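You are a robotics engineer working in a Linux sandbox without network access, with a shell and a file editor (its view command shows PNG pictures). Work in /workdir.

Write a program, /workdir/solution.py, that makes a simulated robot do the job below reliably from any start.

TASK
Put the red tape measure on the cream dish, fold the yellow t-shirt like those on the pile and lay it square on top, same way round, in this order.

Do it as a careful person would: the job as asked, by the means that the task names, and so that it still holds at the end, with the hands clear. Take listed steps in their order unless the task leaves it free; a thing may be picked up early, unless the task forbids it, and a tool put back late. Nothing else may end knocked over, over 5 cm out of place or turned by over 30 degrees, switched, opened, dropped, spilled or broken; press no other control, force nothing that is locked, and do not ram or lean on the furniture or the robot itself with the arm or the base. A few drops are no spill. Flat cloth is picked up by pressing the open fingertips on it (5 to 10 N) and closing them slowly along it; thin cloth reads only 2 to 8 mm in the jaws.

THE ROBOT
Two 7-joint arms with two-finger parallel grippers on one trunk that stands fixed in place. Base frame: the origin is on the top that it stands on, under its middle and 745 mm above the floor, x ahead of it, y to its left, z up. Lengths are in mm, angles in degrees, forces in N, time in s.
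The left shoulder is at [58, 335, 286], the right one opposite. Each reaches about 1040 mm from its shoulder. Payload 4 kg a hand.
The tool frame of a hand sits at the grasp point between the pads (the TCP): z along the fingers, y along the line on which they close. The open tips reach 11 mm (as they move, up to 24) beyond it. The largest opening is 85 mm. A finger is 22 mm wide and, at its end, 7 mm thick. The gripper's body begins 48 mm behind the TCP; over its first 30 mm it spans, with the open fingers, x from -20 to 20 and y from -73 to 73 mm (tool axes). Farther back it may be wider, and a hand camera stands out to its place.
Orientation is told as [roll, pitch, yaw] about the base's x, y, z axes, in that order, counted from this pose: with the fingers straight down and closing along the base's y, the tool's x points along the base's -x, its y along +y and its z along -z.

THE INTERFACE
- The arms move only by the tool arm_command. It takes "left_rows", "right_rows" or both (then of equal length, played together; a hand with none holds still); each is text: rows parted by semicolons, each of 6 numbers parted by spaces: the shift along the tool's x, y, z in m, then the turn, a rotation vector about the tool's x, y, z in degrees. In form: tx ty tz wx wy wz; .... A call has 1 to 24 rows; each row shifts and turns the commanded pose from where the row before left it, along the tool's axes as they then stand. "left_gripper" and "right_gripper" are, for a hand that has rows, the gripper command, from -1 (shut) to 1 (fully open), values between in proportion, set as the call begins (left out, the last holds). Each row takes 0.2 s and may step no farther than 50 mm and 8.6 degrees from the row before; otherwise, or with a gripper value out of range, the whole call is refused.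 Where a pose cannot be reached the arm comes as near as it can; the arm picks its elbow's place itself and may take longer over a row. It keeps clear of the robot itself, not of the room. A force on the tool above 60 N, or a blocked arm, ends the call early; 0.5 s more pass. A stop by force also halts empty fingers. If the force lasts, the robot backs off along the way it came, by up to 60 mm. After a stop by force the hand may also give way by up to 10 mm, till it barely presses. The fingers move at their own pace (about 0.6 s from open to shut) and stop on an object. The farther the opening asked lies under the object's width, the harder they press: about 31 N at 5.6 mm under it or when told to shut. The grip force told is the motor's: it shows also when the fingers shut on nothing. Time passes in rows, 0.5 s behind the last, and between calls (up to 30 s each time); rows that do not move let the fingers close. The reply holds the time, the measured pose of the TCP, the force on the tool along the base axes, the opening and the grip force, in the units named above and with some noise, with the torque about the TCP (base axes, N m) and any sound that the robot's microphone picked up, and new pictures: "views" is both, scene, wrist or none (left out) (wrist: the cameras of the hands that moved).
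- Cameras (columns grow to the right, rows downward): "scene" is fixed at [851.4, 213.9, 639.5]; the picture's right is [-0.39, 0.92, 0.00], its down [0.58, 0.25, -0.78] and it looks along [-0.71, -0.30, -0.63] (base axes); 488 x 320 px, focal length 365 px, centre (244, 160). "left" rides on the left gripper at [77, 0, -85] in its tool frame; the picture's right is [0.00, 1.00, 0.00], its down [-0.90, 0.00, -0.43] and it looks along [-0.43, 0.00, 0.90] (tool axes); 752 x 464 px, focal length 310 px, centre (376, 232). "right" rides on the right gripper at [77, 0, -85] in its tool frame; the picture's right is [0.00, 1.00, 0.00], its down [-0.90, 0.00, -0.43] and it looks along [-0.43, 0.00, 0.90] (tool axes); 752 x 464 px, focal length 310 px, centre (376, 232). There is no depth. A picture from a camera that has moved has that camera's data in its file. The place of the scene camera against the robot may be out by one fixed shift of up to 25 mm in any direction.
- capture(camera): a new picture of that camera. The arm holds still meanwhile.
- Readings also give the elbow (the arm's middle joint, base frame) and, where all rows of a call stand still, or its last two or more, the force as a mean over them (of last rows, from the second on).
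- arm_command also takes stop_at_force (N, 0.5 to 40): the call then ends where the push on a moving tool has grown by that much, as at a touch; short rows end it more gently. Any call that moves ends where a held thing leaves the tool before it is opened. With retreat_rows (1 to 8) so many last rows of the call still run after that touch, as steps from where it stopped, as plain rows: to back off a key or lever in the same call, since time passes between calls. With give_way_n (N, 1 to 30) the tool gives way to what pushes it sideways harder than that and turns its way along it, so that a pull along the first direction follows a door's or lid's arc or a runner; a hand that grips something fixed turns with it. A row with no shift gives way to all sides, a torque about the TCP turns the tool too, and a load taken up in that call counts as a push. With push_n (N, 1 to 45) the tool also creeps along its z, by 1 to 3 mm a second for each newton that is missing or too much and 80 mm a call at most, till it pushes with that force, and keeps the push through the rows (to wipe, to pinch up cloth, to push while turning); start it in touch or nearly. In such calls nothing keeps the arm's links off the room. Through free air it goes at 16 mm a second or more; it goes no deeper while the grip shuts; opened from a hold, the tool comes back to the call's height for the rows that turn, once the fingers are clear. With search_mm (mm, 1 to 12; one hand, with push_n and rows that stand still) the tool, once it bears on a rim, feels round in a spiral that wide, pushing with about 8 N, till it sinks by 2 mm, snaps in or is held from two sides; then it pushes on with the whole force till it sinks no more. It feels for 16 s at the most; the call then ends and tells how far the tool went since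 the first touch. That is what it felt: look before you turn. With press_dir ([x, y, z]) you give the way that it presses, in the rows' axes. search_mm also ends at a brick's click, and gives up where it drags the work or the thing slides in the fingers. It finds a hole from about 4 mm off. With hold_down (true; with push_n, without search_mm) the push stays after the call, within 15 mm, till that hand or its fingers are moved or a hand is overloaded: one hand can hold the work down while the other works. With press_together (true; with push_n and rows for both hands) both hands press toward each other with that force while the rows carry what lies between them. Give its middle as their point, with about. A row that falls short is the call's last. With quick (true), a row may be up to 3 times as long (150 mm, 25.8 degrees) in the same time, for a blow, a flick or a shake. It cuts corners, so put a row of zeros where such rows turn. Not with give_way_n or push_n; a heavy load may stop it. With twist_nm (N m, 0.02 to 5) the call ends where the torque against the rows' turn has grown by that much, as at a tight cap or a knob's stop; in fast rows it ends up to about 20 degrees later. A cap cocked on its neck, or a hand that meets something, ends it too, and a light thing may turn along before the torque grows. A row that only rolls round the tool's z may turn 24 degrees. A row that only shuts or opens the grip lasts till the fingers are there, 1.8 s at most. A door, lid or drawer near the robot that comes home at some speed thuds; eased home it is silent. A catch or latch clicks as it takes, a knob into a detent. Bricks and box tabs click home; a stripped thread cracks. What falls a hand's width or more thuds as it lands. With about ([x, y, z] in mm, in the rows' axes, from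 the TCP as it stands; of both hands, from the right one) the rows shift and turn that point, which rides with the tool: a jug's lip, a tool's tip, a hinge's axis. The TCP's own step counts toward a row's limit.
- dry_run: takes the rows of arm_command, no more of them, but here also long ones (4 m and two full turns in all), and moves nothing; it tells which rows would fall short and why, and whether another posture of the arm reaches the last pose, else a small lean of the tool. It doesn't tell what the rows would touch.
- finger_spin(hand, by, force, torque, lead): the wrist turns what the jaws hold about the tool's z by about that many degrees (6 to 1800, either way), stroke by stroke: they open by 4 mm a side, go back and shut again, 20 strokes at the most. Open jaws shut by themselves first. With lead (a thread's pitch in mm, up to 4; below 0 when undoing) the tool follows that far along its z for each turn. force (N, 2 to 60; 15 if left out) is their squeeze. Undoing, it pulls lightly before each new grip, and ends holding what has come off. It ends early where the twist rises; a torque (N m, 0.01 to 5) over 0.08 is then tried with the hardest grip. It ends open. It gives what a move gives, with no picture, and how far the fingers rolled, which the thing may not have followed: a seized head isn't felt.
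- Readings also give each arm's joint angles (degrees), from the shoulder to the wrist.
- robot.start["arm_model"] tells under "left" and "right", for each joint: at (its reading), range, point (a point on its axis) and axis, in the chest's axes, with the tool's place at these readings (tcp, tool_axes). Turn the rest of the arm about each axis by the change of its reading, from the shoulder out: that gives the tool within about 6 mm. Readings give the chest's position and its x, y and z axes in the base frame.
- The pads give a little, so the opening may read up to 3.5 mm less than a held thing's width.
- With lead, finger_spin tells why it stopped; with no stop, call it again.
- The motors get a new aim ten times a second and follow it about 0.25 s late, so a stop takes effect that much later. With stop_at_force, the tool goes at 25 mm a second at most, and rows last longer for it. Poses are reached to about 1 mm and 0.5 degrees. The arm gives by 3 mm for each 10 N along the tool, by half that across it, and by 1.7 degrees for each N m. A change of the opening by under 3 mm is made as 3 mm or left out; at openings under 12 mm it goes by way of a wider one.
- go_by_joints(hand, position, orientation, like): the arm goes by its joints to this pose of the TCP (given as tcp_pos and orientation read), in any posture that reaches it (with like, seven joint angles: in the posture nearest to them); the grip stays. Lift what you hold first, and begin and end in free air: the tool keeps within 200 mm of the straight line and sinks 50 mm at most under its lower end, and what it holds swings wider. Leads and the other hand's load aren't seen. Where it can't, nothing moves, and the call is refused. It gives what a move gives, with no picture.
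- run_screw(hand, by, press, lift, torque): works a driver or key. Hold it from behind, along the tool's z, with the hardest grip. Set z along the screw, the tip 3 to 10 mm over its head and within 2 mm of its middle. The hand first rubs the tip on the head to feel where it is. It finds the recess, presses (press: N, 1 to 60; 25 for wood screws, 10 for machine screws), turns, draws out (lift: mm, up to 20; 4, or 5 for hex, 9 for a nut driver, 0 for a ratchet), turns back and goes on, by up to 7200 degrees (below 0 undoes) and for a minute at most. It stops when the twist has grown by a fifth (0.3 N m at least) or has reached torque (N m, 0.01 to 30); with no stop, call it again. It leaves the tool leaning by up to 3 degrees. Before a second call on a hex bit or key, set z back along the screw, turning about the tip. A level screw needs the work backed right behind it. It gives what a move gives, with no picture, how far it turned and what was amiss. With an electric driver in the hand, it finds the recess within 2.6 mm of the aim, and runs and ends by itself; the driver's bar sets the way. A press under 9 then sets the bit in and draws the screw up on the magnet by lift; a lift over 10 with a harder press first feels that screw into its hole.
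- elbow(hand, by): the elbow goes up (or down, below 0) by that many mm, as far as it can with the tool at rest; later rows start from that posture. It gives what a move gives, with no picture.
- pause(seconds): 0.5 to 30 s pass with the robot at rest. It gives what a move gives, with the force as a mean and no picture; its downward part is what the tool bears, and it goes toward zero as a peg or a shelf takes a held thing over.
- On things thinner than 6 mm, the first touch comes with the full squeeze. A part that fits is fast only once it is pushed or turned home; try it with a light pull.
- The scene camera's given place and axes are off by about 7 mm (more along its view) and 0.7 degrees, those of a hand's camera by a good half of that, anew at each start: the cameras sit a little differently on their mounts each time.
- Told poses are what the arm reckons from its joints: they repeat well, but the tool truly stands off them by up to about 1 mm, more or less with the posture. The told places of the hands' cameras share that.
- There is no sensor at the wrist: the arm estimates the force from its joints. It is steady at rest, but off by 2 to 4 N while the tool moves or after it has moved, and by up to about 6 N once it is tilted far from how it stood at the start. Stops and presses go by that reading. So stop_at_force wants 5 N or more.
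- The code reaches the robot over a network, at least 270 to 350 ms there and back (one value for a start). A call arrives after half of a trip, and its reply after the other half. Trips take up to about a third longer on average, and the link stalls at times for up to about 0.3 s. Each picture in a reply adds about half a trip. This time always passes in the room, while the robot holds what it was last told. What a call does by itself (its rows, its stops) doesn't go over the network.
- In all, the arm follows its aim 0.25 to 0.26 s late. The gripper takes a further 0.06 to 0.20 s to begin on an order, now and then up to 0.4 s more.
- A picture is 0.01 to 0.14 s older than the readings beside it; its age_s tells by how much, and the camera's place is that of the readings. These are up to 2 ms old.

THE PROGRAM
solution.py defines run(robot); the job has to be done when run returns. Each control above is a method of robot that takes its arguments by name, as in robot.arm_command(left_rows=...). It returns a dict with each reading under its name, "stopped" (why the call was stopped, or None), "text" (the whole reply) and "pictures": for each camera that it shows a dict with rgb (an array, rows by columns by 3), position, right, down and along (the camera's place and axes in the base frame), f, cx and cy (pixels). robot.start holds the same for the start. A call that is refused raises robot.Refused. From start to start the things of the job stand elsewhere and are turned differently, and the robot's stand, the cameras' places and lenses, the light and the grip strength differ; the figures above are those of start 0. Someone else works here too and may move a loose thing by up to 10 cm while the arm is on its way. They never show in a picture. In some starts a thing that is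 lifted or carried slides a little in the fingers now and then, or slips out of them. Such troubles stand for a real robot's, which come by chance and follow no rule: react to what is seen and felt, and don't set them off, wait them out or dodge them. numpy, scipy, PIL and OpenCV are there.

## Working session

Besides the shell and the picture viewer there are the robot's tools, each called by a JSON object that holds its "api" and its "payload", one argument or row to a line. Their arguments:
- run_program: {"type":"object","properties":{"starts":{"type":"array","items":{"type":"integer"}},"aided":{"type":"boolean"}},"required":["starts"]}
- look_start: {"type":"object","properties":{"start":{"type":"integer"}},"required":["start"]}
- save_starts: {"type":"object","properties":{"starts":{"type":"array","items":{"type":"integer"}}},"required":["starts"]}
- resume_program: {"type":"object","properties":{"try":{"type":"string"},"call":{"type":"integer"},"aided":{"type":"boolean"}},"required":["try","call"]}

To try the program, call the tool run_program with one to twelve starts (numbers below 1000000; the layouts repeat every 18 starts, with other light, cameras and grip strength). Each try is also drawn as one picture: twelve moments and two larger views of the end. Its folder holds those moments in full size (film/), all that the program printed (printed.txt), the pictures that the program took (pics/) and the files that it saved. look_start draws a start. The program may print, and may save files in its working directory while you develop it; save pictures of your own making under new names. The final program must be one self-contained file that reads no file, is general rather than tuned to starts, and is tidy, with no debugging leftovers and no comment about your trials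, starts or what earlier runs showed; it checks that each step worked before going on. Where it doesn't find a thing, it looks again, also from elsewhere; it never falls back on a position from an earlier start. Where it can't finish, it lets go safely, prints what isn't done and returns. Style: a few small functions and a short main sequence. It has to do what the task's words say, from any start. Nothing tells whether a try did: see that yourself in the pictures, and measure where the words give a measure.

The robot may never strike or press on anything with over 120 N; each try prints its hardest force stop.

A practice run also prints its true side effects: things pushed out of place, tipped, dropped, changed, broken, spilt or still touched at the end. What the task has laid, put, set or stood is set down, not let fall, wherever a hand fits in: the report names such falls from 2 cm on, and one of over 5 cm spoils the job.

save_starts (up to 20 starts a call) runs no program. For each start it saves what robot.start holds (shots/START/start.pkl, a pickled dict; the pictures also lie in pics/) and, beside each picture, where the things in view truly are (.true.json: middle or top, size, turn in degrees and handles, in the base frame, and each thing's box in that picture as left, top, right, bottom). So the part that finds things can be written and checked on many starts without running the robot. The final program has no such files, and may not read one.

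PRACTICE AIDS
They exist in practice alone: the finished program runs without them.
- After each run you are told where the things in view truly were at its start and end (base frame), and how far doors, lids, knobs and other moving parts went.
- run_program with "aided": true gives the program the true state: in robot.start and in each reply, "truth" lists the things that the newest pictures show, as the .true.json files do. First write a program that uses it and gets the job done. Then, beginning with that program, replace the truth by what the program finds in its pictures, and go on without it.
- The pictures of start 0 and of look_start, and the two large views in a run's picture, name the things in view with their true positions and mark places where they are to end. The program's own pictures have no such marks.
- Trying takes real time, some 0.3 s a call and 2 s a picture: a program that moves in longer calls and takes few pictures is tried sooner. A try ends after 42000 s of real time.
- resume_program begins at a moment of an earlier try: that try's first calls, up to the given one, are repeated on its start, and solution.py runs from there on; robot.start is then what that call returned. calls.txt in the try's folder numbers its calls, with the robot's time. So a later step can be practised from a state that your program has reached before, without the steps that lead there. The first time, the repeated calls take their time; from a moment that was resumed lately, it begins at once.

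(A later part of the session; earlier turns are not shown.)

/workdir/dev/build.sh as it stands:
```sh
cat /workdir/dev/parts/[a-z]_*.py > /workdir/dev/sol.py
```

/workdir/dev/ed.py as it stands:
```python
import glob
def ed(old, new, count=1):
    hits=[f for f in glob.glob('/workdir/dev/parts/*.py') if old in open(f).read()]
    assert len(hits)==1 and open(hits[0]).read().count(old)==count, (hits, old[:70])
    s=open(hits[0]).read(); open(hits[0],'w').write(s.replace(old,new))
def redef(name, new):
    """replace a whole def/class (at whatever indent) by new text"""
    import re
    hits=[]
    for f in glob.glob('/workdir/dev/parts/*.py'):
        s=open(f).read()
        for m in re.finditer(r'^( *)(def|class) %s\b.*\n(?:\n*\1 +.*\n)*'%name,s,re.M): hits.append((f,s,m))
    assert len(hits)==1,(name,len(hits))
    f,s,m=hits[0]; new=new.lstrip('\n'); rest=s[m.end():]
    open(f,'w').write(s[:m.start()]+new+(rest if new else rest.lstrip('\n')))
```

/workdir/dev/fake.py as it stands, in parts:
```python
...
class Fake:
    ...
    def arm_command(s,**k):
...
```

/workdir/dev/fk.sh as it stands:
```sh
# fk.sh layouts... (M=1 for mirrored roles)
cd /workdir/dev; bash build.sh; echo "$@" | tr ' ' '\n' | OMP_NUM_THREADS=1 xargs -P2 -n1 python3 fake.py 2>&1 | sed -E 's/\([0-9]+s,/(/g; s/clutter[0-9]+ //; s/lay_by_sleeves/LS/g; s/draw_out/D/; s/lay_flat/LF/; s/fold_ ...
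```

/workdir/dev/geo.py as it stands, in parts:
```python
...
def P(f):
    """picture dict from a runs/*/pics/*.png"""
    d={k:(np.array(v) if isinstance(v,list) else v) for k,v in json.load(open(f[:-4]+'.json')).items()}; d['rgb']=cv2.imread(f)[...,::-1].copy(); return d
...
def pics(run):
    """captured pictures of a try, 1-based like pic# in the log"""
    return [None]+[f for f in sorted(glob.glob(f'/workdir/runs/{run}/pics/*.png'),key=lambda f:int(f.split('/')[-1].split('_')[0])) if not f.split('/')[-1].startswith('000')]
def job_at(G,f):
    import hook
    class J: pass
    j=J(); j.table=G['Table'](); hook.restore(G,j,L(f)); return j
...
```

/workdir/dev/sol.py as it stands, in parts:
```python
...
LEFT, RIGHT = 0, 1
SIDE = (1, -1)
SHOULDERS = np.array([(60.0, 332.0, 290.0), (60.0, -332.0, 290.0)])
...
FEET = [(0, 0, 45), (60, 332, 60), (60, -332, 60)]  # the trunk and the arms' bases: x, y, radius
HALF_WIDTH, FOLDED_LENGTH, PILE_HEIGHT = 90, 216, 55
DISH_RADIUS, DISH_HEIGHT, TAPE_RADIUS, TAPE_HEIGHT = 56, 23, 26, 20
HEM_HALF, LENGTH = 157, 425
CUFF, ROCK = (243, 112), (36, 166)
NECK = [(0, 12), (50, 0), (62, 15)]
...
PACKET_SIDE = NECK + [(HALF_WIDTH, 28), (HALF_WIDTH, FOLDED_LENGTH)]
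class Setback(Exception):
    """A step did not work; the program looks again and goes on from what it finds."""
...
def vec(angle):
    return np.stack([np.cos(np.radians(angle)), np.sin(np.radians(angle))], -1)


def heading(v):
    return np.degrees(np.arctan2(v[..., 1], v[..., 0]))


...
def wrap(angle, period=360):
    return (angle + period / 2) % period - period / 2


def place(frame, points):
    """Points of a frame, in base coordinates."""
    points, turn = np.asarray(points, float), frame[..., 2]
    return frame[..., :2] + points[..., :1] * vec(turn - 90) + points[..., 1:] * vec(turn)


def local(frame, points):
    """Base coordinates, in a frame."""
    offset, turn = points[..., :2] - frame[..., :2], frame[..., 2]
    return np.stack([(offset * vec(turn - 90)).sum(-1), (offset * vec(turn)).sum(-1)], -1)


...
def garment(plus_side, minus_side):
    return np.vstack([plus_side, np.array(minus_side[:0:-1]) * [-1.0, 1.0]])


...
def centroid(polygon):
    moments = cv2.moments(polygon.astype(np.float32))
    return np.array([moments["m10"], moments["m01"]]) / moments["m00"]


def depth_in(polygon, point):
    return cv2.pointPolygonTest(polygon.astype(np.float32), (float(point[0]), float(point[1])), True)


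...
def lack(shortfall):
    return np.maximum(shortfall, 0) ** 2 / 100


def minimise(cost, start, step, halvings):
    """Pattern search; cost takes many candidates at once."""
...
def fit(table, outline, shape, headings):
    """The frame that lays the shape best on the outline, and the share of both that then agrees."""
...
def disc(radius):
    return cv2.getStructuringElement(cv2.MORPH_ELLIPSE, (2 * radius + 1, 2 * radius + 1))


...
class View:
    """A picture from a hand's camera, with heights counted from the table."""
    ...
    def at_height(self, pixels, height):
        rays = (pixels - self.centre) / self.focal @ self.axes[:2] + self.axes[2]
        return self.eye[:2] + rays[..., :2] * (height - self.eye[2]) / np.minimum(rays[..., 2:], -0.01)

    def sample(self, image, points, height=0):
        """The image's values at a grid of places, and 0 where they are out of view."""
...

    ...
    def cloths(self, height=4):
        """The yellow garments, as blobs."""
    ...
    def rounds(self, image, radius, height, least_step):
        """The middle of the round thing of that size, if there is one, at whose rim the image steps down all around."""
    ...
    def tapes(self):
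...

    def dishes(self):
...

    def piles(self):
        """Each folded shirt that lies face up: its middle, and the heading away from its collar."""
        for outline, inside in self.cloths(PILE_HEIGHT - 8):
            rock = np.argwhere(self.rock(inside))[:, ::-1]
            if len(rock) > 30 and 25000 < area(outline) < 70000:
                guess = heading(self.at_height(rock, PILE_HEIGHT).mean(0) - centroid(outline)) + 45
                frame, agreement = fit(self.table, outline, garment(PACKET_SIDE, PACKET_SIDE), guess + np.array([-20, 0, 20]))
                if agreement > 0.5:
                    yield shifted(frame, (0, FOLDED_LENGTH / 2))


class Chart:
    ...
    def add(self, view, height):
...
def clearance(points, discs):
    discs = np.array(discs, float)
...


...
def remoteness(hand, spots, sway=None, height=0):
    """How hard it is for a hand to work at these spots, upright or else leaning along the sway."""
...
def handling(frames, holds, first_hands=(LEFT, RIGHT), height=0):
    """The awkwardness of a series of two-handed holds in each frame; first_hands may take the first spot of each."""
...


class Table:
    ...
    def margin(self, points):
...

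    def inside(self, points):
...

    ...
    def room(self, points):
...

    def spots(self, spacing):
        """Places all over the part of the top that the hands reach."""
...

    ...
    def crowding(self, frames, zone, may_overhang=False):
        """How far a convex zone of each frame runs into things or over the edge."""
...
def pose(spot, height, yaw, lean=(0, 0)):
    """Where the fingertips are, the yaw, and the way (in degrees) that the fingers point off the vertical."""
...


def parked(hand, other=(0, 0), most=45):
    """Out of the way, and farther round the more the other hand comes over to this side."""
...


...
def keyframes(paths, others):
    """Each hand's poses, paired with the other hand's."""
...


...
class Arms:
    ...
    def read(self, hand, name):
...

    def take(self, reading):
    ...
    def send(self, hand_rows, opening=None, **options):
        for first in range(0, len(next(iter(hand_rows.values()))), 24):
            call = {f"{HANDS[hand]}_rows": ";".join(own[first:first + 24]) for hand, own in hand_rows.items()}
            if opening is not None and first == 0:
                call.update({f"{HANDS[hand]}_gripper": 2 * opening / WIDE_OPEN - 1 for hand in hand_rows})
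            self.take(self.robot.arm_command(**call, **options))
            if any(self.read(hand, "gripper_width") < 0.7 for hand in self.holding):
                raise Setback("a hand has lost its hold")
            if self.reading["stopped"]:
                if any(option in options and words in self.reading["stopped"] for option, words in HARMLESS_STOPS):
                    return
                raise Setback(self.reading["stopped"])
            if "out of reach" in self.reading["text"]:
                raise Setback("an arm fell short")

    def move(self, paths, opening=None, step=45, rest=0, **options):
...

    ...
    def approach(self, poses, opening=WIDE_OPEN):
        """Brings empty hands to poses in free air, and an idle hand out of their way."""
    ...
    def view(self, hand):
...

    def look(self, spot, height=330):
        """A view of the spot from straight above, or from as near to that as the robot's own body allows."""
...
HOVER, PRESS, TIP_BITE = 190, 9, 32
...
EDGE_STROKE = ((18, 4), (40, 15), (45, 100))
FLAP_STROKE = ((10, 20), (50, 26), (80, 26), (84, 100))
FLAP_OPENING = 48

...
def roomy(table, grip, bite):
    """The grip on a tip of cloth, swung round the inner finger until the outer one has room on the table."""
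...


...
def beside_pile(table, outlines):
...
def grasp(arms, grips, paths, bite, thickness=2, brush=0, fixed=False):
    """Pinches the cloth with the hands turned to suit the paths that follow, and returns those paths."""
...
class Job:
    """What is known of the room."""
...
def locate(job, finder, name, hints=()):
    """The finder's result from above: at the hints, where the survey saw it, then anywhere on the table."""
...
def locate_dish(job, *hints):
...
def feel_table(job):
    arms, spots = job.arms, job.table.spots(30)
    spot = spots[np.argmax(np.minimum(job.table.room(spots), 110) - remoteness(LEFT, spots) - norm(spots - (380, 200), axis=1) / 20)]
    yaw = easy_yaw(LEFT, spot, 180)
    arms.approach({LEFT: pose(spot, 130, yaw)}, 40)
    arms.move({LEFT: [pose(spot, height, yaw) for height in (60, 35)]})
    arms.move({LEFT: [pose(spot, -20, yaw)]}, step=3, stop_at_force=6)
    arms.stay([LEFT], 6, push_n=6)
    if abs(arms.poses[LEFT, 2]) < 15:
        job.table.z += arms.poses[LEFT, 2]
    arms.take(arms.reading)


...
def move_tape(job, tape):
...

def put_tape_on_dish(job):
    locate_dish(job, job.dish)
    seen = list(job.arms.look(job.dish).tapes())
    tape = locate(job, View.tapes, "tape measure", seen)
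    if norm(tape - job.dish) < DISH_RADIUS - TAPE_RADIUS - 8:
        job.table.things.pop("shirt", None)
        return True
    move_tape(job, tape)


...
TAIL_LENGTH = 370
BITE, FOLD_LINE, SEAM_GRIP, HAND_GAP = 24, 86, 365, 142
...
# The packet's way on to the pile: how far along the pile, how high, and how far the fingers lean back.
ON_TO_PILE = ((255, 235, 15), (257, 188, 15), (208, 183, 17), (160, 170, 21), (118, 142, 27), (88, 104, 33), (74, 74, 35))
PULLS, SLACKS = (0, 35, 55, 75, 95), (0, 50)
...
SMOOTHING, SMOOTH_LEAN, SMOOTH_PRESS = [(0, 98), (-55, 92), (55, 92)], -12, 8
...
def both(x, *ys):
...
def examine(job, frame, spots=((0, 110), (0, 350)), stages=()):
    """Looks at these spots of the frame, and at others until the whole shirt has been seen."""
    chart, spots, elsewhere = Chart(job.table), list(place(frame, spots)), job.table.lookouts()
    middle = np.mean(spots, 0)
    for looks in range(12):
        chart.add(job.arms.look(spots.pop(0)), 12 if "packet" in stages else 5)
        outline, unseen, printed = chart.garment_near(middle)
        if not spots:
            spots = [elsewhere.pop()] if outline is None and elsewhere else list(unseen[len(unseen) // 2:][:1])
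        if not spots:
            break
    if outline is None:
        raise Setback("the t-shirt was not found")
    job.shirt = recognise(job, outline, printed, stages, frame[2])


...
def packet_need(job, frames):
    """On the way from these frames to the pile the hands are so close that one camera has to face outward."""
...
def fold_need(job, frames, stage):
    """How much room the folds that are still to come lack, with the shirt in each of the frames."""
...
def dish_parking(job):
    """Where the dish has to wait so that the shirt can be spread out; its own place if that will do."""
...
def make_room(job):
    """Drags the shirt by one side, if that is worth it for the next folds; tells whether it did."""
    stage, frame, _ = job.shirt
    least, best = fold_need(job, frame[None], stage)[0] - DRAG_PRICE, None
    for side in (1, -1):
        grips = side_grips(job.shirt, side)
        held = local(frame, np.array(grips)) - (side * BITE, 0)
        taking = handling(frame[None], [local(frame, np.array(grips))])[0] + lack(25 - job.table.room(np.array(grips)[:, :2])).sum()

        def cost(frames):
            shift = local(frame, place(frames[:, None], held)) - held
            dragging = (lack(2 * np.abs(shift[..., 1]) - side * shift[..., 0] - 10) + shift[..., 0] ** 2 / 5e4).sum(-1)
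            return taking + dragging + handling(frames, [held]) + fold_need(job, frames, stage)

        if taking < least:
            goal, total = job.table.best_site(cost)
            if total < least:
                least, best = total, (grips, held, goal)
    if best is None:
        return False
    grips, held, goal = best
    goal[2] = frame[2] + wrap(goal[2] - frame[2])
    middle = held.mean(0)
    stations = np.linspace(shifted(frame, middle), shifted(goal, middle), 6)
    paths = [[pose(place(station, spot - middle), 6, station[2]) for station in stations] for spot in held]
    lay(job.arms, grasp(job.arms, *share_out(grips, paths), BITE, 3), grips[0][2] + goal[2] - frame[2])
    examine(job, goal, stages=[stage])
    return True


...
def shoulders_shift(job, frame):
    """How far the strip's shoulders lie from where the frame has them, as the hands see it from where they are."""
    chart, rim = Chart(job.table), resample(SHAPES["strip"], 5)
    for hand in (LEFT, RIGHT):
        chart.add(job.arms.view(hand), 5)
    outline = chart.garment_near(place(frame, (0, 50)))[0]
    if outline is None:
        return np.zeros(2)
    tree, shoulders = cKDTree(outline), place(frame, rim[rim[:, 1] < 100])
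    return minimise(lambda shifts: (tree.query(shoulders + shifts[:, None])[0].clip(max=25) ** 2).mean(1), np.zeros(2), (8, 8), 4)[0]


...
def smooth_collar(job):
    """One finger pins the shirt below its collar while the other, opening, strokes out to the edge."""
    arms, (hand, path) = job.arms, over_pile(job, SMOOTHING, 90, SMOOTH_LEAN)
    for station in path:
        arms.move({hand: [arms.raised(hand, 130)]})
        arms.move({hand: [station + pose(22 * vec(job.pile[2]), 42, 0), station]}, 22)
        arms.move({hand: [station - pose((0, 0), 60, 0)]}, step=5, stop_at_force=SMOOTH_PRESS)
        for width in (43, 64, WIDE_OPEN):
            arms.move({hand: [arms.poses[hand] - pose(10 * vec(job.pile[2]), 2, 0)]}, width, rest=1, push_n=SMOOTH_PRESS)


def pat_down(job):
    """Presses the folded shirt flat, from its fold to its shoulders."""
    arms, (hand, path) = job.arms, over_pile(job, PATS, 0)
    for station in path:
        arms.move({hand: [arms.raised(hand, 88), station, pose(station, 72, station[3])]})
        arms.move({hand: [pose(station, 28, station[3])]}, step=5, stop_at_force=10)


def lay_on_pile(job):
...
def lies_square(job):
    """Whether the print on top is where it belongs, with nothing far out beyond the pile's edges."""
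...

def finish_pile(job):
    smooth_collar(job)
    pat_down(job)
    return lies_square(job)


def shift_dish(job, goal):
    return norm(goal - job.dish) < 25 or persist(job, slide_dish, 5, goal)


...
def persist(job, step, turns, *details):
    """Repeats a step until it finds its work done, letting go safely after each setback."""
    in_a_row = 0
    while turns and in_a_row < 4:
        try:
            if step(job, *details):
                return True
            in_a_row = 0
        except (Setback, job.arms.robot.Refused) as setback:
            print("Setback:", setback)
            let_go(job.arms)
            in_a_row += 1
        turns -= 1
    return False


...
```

```bash
cd /workdir/dev; python3 - <<'EOF'
from ed import *
ed("FLAP_STROKE = ((10, 20), (50, 26), (80, 26), (84, 100))\nFLAP_OPENING = 48","FLAP_STROKE, FLAP_OPENING = ((10, 20), (50, 19), (80, 13), (84, 100)), 48")
ed("(88, 104, 33), (74, 74, 35))","(89, 104, 33), (75, 74, 35))")
ed("CUFF, ROCK = (243, 112), (36, 166)","CUFF, ROCK = (243, 112), (34, 160)  # a sleeve's tip, and the red rock in the print")
ed('''    if abs(arms.poses[LEFT, 2]) < 15:
        job.table.z += arms.poses[LEFT, 2]
''','''    if abs(arms.poses[LEFT, 2]) > 17:
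        raise Setback("the fingers did not come down on the bare top")
    job.table.z += arms.poses[LEFT, 2]
''')
ed('''            self.take(self.robot.arm_command(**call, **options))
''','''            try:
                self.take(self.robot.arm_command(**call, **options))
            except self.robot.Refused as refusal:
                raise Setback(refusal) from refusal
''')
ed("except (Setback, job.arms.robot.Refused) as setback:","except Setback as setback:")
redef('put_tape_on_dish','''def locate_tape(job):
    """Finds the dish anew, and looks there first."""
    locate_dish(job, job.dish)
    return locate(job, View.tapes, "tape measure", job.arms.look(job.dish).tapes())


def tape_is_on_dish(job):
    return norm(locate_tape(job) - job.dish) < DISH_RADIUS - TAPE_RADIUS


def put_tape_on_dish(job):
    tape = locate_tape(job)
    if norm(tape - job.dish) < DISH_RADIUS - TAPE_RADIUS - 8:
        job.table.things.pop("shirt", None)
        return True
    move_tape(job, tape)
''')
ed('''width, rest=1, push_n=SMOOTH_PRESS)
''','''width, rest=1, push_n=SMOOTH_PRESS)
    return True
''')
ed('''step=5, stop_at_force=10)
''','''step=5, stop_at_force=10)
    return True
''')
ed('''def finish_pile(job):
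    smooth_collar(job)
    pat_down(job)
    return lies_square(job)


''','')
redef('run','''def put_shirt_on_pile(job):
    if not persist(job, advance_shirt, 30):
        return False
    persist(job, smooth_collar, 2)
    persist(job, pat_down, 2)
    return persist(job, lies_square, 2)


def run(robot):
    job = Job(robot)
    if not (persist(job, survey, 2) and persist(job, put_tape_on_dish, 8)):
        print("Not done: the tape measure is not on the dish, and the t-shirt is not folded.")
        return
    job.home, job.parking = job.dish, dish_parking(job)
    if not put_shirt_on_pile(job):
        print("Not done: the t-shirt does not lie folded and square on the pile.")
    if not persist(job, tape_is_on_dish, 2):
        print("Not done: the tape measure is no longer on the dish.")
    if not shift_dish(job, job.home):
        print("Not done: the dish is not back in its place.")
    with suppress(Setback):
        job.arms.approach({})
''')
ed("norm(goal - job.dish) < 25 or","norm(goal - job.dish) < 35 or")
EOF
bash build.sh; wc sol.py; awk '{l=length($0); if(l>140)a++; else if(l>130)b++; else if(l>120)c++} END{print a,b,c}' sol.py; python3 - <<'EOF'
import ast,re
src=open('/workdir/dev/sol.py').read(); t=ast.parse(src)
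names=set()
for n in ast.walk(t):
    if isinstance(n,(ast.FunctionDef,ast.ClassDef)): names.add(n.name)
    if isinstance(n,ast.Name) and isinstance(n.ctx,ast.Store) and n.id.isupper(): names.add(n.id)
    if isinstance(n,ast.alias): names.add(n.asname or n.name)
    if isinstance(n,ast.Attribute) and isinstance(n.ctx,ast.Store): names.add(n.attr)
print([n for n in names if len(re.findall(r'\b'+n+r'\b',src))<2])
for f in ast.walk(t):
    if isinstance(f,ast.FunctionDef):
        st={n.id for n in ast.walk(f) if isinstance(n,ast.Name) and isinstance(n.ctx,ast.Store)}|{a.arg for a in f.args.args}; ld={n.id for n in ast.walk(f) if isinstance(n,ast.Name) and isinstance(n.ctx,ast.Load)}
        if st-ld-{'_'}: print(f.name,st-ld)
print(sum(isinstance(f,ast.FunctionDef) for f in ast.walk(t)))
EOF
python3 -m black --version; python3 -m yapf --version; python3 -m autopep8 --version; awk 'length($0)>130{print FILENAME":"FNR": "$0}' parts/*.py | sed 's/parts\///; s/_[a-z]*.py//' 
```

```text
 1498  9395 76062 sol.py
3 19 27
['run']
examine {'looks'}
160
b:13:     return [tuple(ring[:, 0, ::-1].T) for ring in cv2.findContours(mask.astype(np.uint8), cv2.RETR_EXTERNAL, cv2.CHAIN_APPROX_NONE)[0]]
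b:100:             hull = cv2.fillConvexPoly(np.zeros(inside.shape, np.uint8), cv2.convexHull(cv2.findNonZero(inside.astype(np.uint8))), 1)
e:26:     choices = [[path + pose((0, 0), 0, easy_yaw(hand, path.mean(0), path[:, 3].mean() + turn) - path[:, 3].mean()) for turn in (0, 180)]
e:40:     """The grips, moved along their headings to where each hand's own camera finds the edge; farther in near the trunk or after a miss."""
e:44:     return {hand: shifted(edge, (0, np.clip(clearance(edge, FEET) - 72, -14, -6 * min(arms.misses, 2)))) for hand, edge in edges.items()}
e:63:         steps = {hand: arms.poses[hand] + np.linspace(0, jaws(hand, max(width, thickness)) - jaws(hand, wider), 2) for hand in grips}
e:84:     """The paths, drawn toward the station with that index wherever a hand would have to lean too far; the hands keep their gap."""
e:129:     return [pose(start + (end - start) * (1 - np.cos(angle)) / 2, 3 + rise * norm(end - start) / 2 * np.sin(angle) + top * min(angle, 1), yaw)
f:58:     spot = spots[np.argmax(np.minimum(job.table.room(spots), 110) - remoteness(LEFT, spots) - norm(spots - (380, 200), axis=1) / 20)]
f:86:         job.arms.approach({hand: pose((spot[0], spot[1] * SIDE[hand]), 410, 180 + (yaw - 180) * SIDE[hand]) for hand in (LEFT, RIGHT)})
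g:67:     return (job.table.crowding(frames, np.vstack(both(70, 120, TAIL_LENGTH + 50))) + handling(frames, [[(0, 0), (0, TAIL_LENGTH)]], [holder])
g:75:     return job.table.crowding(frames, zone) + job.table.crowding(frames, zone + (0, 90), True) + handling(frames, holds) + slack / 10
g:103:     return 2 * job.table.crowding(frames, pulled) + handling(frames, holds, [job.plus_hand]) + packet_need(job, packets) + pull / 50
g:117:     return job.table.crowding(frames, swept, True) / 3 + holding + off_table + packet_need(job, frames) / 2 + fold_need(job, frames, "flat")
h:5:     points = beside_pile(table, [outline for outline, _ in view.cloths() if depth_in(outline, place(tail, (0, TAIL_LENGTH - 90))) > -50])
h:19:         stations = [pose(place(tail, (0, y)), height, turned) for y, height in ((TAIL_LENGTH, 465), (TAIL_LENGTH - 65, 400), (0, 180))]
h:46:     paths = {hand: [pose(station, station[2], paths[hand][0, 3]) for station in sweep(end, side * half, 290, slack)] for hand, side in sides.items()}
h:56:     grips = {hand: sleeve if side * local(frame, sleeve)[0] > 0 else corner(outline, frame[2] - 125 * side) for hand, side in sides.items()}
h:57:     grasp(job.arms, {hand: roomy(job.table, grip, TIP_BITE) for hand, grip in grips.items()}, {hand: [] for hand in grips}, TIP_BITE)
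h:87:         paths[hand] = [pose(place(frame, (held, LENGTH - back)), height, frame[2] + 90) for back, height in ((50, 150), (150, 440))]
h:112:         taking = handling(frame[None], [local(frame, np.array(grips))])[0] + lack(25 - job.table.room(np.array(grips)[:, :2])).sum()
h:163:     return minimise(lambda shifts: (tree.query(shoulders + shifts[:, None])[0].clip(max=25) ** 2).mean(1), np.zeros(2), (8, 8), 4)[0]
python3.13: No module named black
python3.13: No module named yapf
python3.13: No module named autopep8
```

```bash
cd /workdir/dev; python3 - <<'EOF'
from ed import *
ed("for looks in range(12):","for _ in range(12):")
ed('''    return [tuple(ring[:, 0, ::-1].T) for ring in cv2.findContours(mask.astype(np.uint8), cv2.RETR_EXTERNAL, cv2.CHAIN_APPROX_NONE)[0]]''',
'''    contours = cv2.findContours(mask.astype(np.uint8), cv2.RETR_EXTERNAL, cv2.CHAIN_APPROX_NONE)[0]
    return [tuple(contour[:, 0, ::-1].T) for contour in contours]''')
ed('''            hull = cv2.fillConvexPoly(np.zeros(inside.shape, np.uint8), cv2.convexHull(cv2.findNonZero(inside.astype(np.uint8))), 1)''',
'''            hull = inside.astype(np.uint8)
            cv2.fillConvexPoly(hull, cv2.convexHull(cv2.findNonZero(hull)), 1)''')
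ed('''"""The grips, moved along their headings to where each hand's own camera finds the edge; farther in near the trunk or after a miss."""''',
'''"""The grips, moved to where each hand's own camera finds the edge; farther in near the trunk or after a miss."""''')
ed('''"""The paths, drawn toward the station with that index wherever a hand would have to lean too far; the hands keep their gap."""''',
'''"""The paths, drawn toward the anchor station wherever a hand would lean too far; the hands keep their gap."""''')
ed('''    spot = spots[np.argmax(np.minimum(job.table.room(spots), 110) - remoteness(LEFT, spots) - norm(spots - (380, 200), axis=1) / 20)]''',
'''    merit = np.minimum(job.table.room(spots), 110) - remoteness(LEFT, spots) - norm(spots - (380, 200), axis=1) / 20
    spot = spots[merit.argmax()]''')
ed('''    return (job.table.crowding(frames, np.vstack(both(70, 120, TAIL_LENGTH + 50))) + handling(frames, [[(0, 0), (0, TAIL_LENGTH)]], [holder])
''','''    return (job.table.crowding(frames, np.vstack(both(70, 120, TAIL_LENGTH + 50)))
            + handling(frames, [[(0, 0), (0, TAIL_LENGTH)]], [holder])
''')
ed('''    return job.table.crowding(frames, zone) + job.table.crowding(frames, zone + (0, 90), True) + handling(frames, holds) + slack / 10''',
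'''    crowding = job.table.crowding(frames, zone) + job.table.crowding(frames, zone + (0, 90), True)
    return crowding + handling(frames, holds) + slack / 10''')
ed('''    return 2 * job.table.crowding(frames, pulled) + handling(frames, holds, [job.plus_hand]) + packet_need(job, packets) + pull / 50''',
'''    return (2 * job.table.crowding(frames, pulled) + handling(frames, holds, [job.plus_hand])
            + packet_need(job, packets) + pull / 50)''')
ed('''    return job.table.crowding(frames, swept, True) / 3 + holding + off_table + packet_need(job, frames) / 2 + fold_need(job, frames, "flat")''',
'''    return (job.table.crowding(frames, swept, True) / 3 + holding + off_table
            + packet_need(job, frames) / 2 + fold_need(job, frames, "flat"))''')
ed('''    points = beside_pile(table, [outline for outline, _ in view.cloths() if depth_in(outline, place(tail, (0, TAIL_LENGTH - 90))) > -50])''',
'''    expected = place(tail, (0, TAIL_LENGTH - 90))
    points = beside_pile(table, [outline for outline, _ in view.cloths() if depth_in(outline, expected) > -50])''')
ed('''    grasp(job.arms, {hand: roomy(job.table, grip, TIP_BITE) for hand, grip in grips.items()}, {hand: [] for hand in grips}, TIP_BITE)''',
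'''    grips = {hand: roomy(job.table, grip, TIP_BITE) for hand, grip in grips.items()}
    grasp(job.arms, grips, {hand: [] for hand in grips}, TIP_BITE)''')
ed('''        held = local(frame, np.array(grips)) - (side * BITE, 0)
        taking = handling(frame[None], [local(frame, np.array(grips))])[0] + lack(25 - job.table.room(np.array(grips)[:, :2])).sum()''',
'''        edge = np.array(grips)[:, :2]
        held = local(frame, edge) - (side * BITE, 0)
        taking = handling(frame[None], [local(frame, edge)])[0] + lack(25 - job.table.room(edge)).sum()''')
ed('''    return minimise(lambda shifts: (tree.query(shoulders + shifts[:, None])[0].clip(max=25) ** 2).mean(1), np.zeros(2), (8, 8), 4)[0]''',
'''
    def misfit(shifts):
        return (tree.query(shoulders + shifts[:, None])[0].clip(max=25) ** 2).mean(1)
    return minimise(misfit, np.zeros(2), (8, 8), 4)[0]''')
ed('''    return [pose(start + (end - start) * (1 - np.cos(angle)) / 2, 3 + rise * norm(end - start) / 2 * np.sin(angle) + top * min(angle, 1), yaw)
''','''    half = (end - start) / 2
    return [pose(start + half * (1 - np.cos(angle)), 3 + rise * norm(half) * np.sin(angle) + top * min(angle, 1), yaw)
''')
EOF
bash build.sh; cp sol.py /tmp/before.py; cat > wrap.py <<'EOF'
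import glob,re
for f in sorted(glob.glob('/workdir/dev/parts/*.py')):
    out=[]
    for line in open(f).read().split('\n'):
        if len(line)>120 and '"""' not in line:
            stack=[]; c=[]
            for i,ch in enumerate(line):
                if ch in '([{': stack.append(i)
                elif ch in ')]}' and stack: stack.pop()
                elif stack and i<=120 and re.match(r' (for|if) ',line[i:]) and stack[-1]+len(line)-i<=120: c.append((-len(stack),line[i+1]=='f',-i if line[i+1]=='f' else i,i,stack[-1]))
            if c:
                *_,i,col=max(c); out+=[line[:i],' '*col+line[i:]]; print(out[-2]); print(out[-1]); continue
        if len(line)>120: print('HAND',line)
        out.append(line)
    open(f,'w').write('\n'.join(out))
EOF
python3 wrap.py | grep HAND; bash build.sh; python3 -c "
import ast
print(ast.dump(ast.parse(open('/tmp/before.py').read()))==ast.dump(ast.parse(open('/workdir/dev/sol.py').read())))"
```

```text
HAND         step = np.sort(steps, 0)[1:7].mean(0) * whole * (clearance(grid, FEET + self.table.things.get("pile", [])) > radius - 10)
HAND         return self.rounds(self.redness + (self.paleness - self.yellowness.clip(max=0.7)) / 4, TAPE_RADIUS, TAPE_HEIGHT - 5, 0.15)
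HAND                 frame, agreement = fit(self.table, outline, garment(PACKET_SIDE, PACKET_SIDE), guess + np.array([-20, 0, 20]))
HAND             contrast[seen] = np.fmin(contrast, view.sample(cv2.dilate(red, disc(5)) / cv2.erode(red, disc(5)), grid, 30))[seen]
HAND             self.poses[hand] = pose(tips, tips[2] - self.table.z, self.poses[hand, 3] + wrap(yaw - self.poses[hand, 3]), lean)
HAND             here = {"position": self.read(hand, "tcp_pos").tolist(), "orientation": self.read(hand, "orientation").tolist()}
HAND         return pose(place(grips[hand], (0, width / 2 - bite - min(brush, height))), thickness / 2 + height, yaws[hand], tilt)
HAND         upright = keyframes({hand: [pose(station, station[2], station[3])]}, [parked(1 - hand, (0, -1000 * SIDE[hand]), 80)] * 2)
HAND     job.plus_hand = min((LEFT, RIGHT), key=lambda hand: (norm(sides[::SIDE[hand]] - SHOULDERS[:, :2], axis=1) ** 4).sum())
HAND ON_TO_PILE = ((255, 235, 15), (257, 188, 15), (208, 183, 17), (160, 170, 21), (118, 142, 27), (89, 104, 33), (75, 74, 35))
HAND     if agreement > (0.9 if stage == "flat" and stage not in stages else 0.72) and not (stage == "face up" and turned_over < kept):
HAND     gaps = np.vstack([np.minimum(clearance(track, others), table.margin(track)) - DISH_RADIUS, clearance(fingers, others) - 30])
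HAND             arms.move({hand: [arms.poses[hand] - pose(10 * vec(job.pile[2]), 2, 0)]}, width, rest=1, push_n=SMOOTH_PRESS)
True
```

```bash
cd /workdir/dev; python3 - <<'EOF'
from ed import *
ed('''        step = np.sort(steps, 0)[1:7].mean(0) * whole * (clearance(grid, FEET + self.table.things.get("pile", [])) > radius - 10)''',
'''        free = clearance(grid, FEET + self.table.things.get("pile", [])) > radius - 10
        step = np.sort(steps, 0)[1:7].mean(0) * whole * free''')
ed('''        return self.rounds(self.redness + (self.paleness - self.yellowness.clip(max=0.7)) / 4, TAPE_RADIUS, TAPE_HEIGHT - 5, 0.15)''',
'''        tint = self.redness + (self.paleness - self.yellowness.clip(max=0.7)) / 4
        return self.rounds(tint, TAPE_RADIUS, TAPE_HEIGHT - 5, 0.15)''')
ed('''                guess = heading(self.at_height(rock, PILE_HEIGHT).mean(0) - centroid(outline)) + 45
                frame, agreement = fit(self.table, outline, garment(PACKET_SIDE, PACKET_SIDE), guess + np.array([-20, 0, 20]))''',
'''                to_rock = heading(self.at_height(rock, PILE_HEIGHT).mean(0) - centroid(outline))
                frame, agreement = fit(self.table, outline, garment(PACKET_SIDE, PACKET_SIDE), to_rock + (25, 45, 65))''')
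ed('''            contrast[seen] = np.fmin(contrast, view.sample(cv2.dilate(red, disc(5)) / cv2.erode(red, disc(5)), grid, 30))[seen]''',
'''            ratio = cv2.dilate(red, disc(5)) / cv2.erode(red, disc(5))
            contrast[seen] = np.fmin(contrast, view.sample(ratio, grid, 30))[seen]''')
ed('''            self.poses[hand] = pose(tips, tips[2] - self.table.z, self.poses[hand, 3] + wrap(yaw - self.poses[hand, 3]), lean)''',
'''            last_yaw = self.poses[hand, 3]
            self.poses[hand] = pose(tips, tips[2] - self.table.z, last_yaw + wrap(yaw - last_yaw), lean)''')
ed('''            here = {"position": self.read(hand, "tcp_pos").tolist(), "orientation": self.read(hand, "orientation").tolist()}''',
'''            here = {"position": self.read(hand, "tcp_pos").tolist(),
                    "orientation": self.read(hand, "orientation").tolist()}''')
ed('''        return pose(place(grips[hand], (0, width / 2 - bite - min(brush, height))), thickness / 2 + height, yaws[hand], tilt)''',
'''        spot = place(grips[hand], (0, width / 2 - bite - min(brush, height)))
        return pose(spot, thickness / 2 + height, yaws[hand], tilt)''')
ed('''        upright = keyframes({hand: [pose(station, station[2], station[3])]}, [parked(1 - hand, (0, -1000 * SIDE[hand]), 80)] * 2)''',
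'''        far_aside = parked(1 - hand, (0, -1000 * SIDE[hand]), 80)
        upright = keyframes({hand: [pose(station, station[2], station[3])]}, [far_aside] * 2)''')
ed('''    job.plus_hand = min((LEFT, RIGHT), key=lambda hand: (norm(sides[::SIDE[hand]] - SHOULDERS[:, :2], axis=1) ** 4).sum())''',
'''    reaches = [norm(sides[::order] - SHOULDERS[:, :2], axis=1) for order in SIDE]
    job.plus_hand = min((LEFT, RIGHT), key=lambda hand: (reaches[hand] ** 4).sum())''')
ed('''(160, 170, 21), (118, 142, 27),''','''(160, 170, 21),
              (118, 142, 27),''')
ed('''    if agreement > (0.9 if stage == "flat" and stage not in stages else 0.72) and not (stage == "face up" and turned_over < kept):''',
'''    enough = 0.9 if stage == "flat" and stage not in stages else 0.72
    if agreement > enough and not (stage == "face up" and turned_over < kept):''')
ed('''    gaps = np.vstack([np.minimum(clearance(track, others), table.margin(track)) - DISH_RADIUS, clearance(fingers, others) - 30])''',
'''    gaps = np.vstack([np.minimum(clearance(track, others), table.margin(track)) - DISH_RADIUS,
                      clearance(fingers, others) - 30])''')
ed('''            arms.move({hand: [arms.poses[hand] - pose(10 * vec(job.pile[2]), 2, 0)]}, width, rest=1, push_n=SMOOTH_PRESS)''',
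'''            onward = arms.poses[hand] - pose(10 * vec(job.pile[2]), 2, 0)
            arms.move({hand: [onward]}, width, rest=1, push_n=SMOOTH_PRESS)''')
EOF
bash build.sh; awk 'length($0)>120' sol.py; python3 - <<'EOF'
import sys; sys.path.insert(0,'/workdir/dev')
import glob, numpy as np, types
from geo import *
import sol
old=types.ModuleType('old'); exec(''.join(open(f).read() for f in sorted(glob.glob('parts_048/*.py'))),vars(old))
F=pics('048_start126'); n=0
for fn in F[9:60:3]:
    if 'scene' in fn: continue
    r=[]
    for m in (old,sol):
        j=job_at(vars(m),sorted(glob.glob('../runs/048_start126/s*.pkl'))[2]); v=m.View(P(fn),int('right' in fn),j.table)
        r.append([[o for o,_ in v.cloths()],v.tapes(),v.dishes(),list(v.piles())])
    assert all(len(a)==len(b) and all(np.allclose(x,y) for x,y in zip(a,b)) for a,b in zip(*r)); n+=np.array([len(a) for a in r[0]])
print('same',n)
EOF
timeout 400 bash fk.sh 7 17 2>&1 | cut -c1-330
```

```text
same [29  7  9  6]
7 cpu=20 park[41,173]>[41,173] tail[304,-426,114]:0 D(L13) hem_out[-114,55,349]:19 LS(L27) flat[319,-259,102]:29 LF(L30) FS(L22) MR(L17) FS(L17) MR(L14) H[166,75,104][-14,-11]o[-7,-10]i FH(L22) P[238,-203,104][33,-17]o[21,-14]i S[255,255] R[2,15]o[-17,-1]i E[-9,21] LP(L56) SMl[0,-12][0,-12][3,-13][1,-12][0,-12][11,-13] smooth_co
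17 cpu=18 park[499,-159]>[630,-300] tail[411,175,251]:0 D(L9) hem_out[147,227,320]:0 LS(L12) flat[224,-130,45]:1 LF(L6) FS(L5) FS(L9) H[509,155,45][4,-10]i[-5,-8]o FH(L11) P[305,-48,45][-3,-16]i[13,-16]o S[190,250] R[-25,30]i[0,35]o E[-9,-9] LP(L53) SMr[12,-11][3,-12][22,-10][10,-11][4,-12][18,-8] smooth_collar(L36)
```

```bash
cd /workdir/dev; cp -r parts parts_049; cp sol.py ../solution.py; grep -nE "hook|truth|open\(|import" ../solution.py
```

```text
6:from collections import namedtuple
7:from contextlib import suppress
8:from itertools import product
10:import cv2
11:import numpy as np
12:from numpy.linalg import norm
13:from scipy.fft import dctn, idctn
14:from scipy.spatial import ConvexHull, cKDTree
15:from scipy.spatial.transform import Rotation
```

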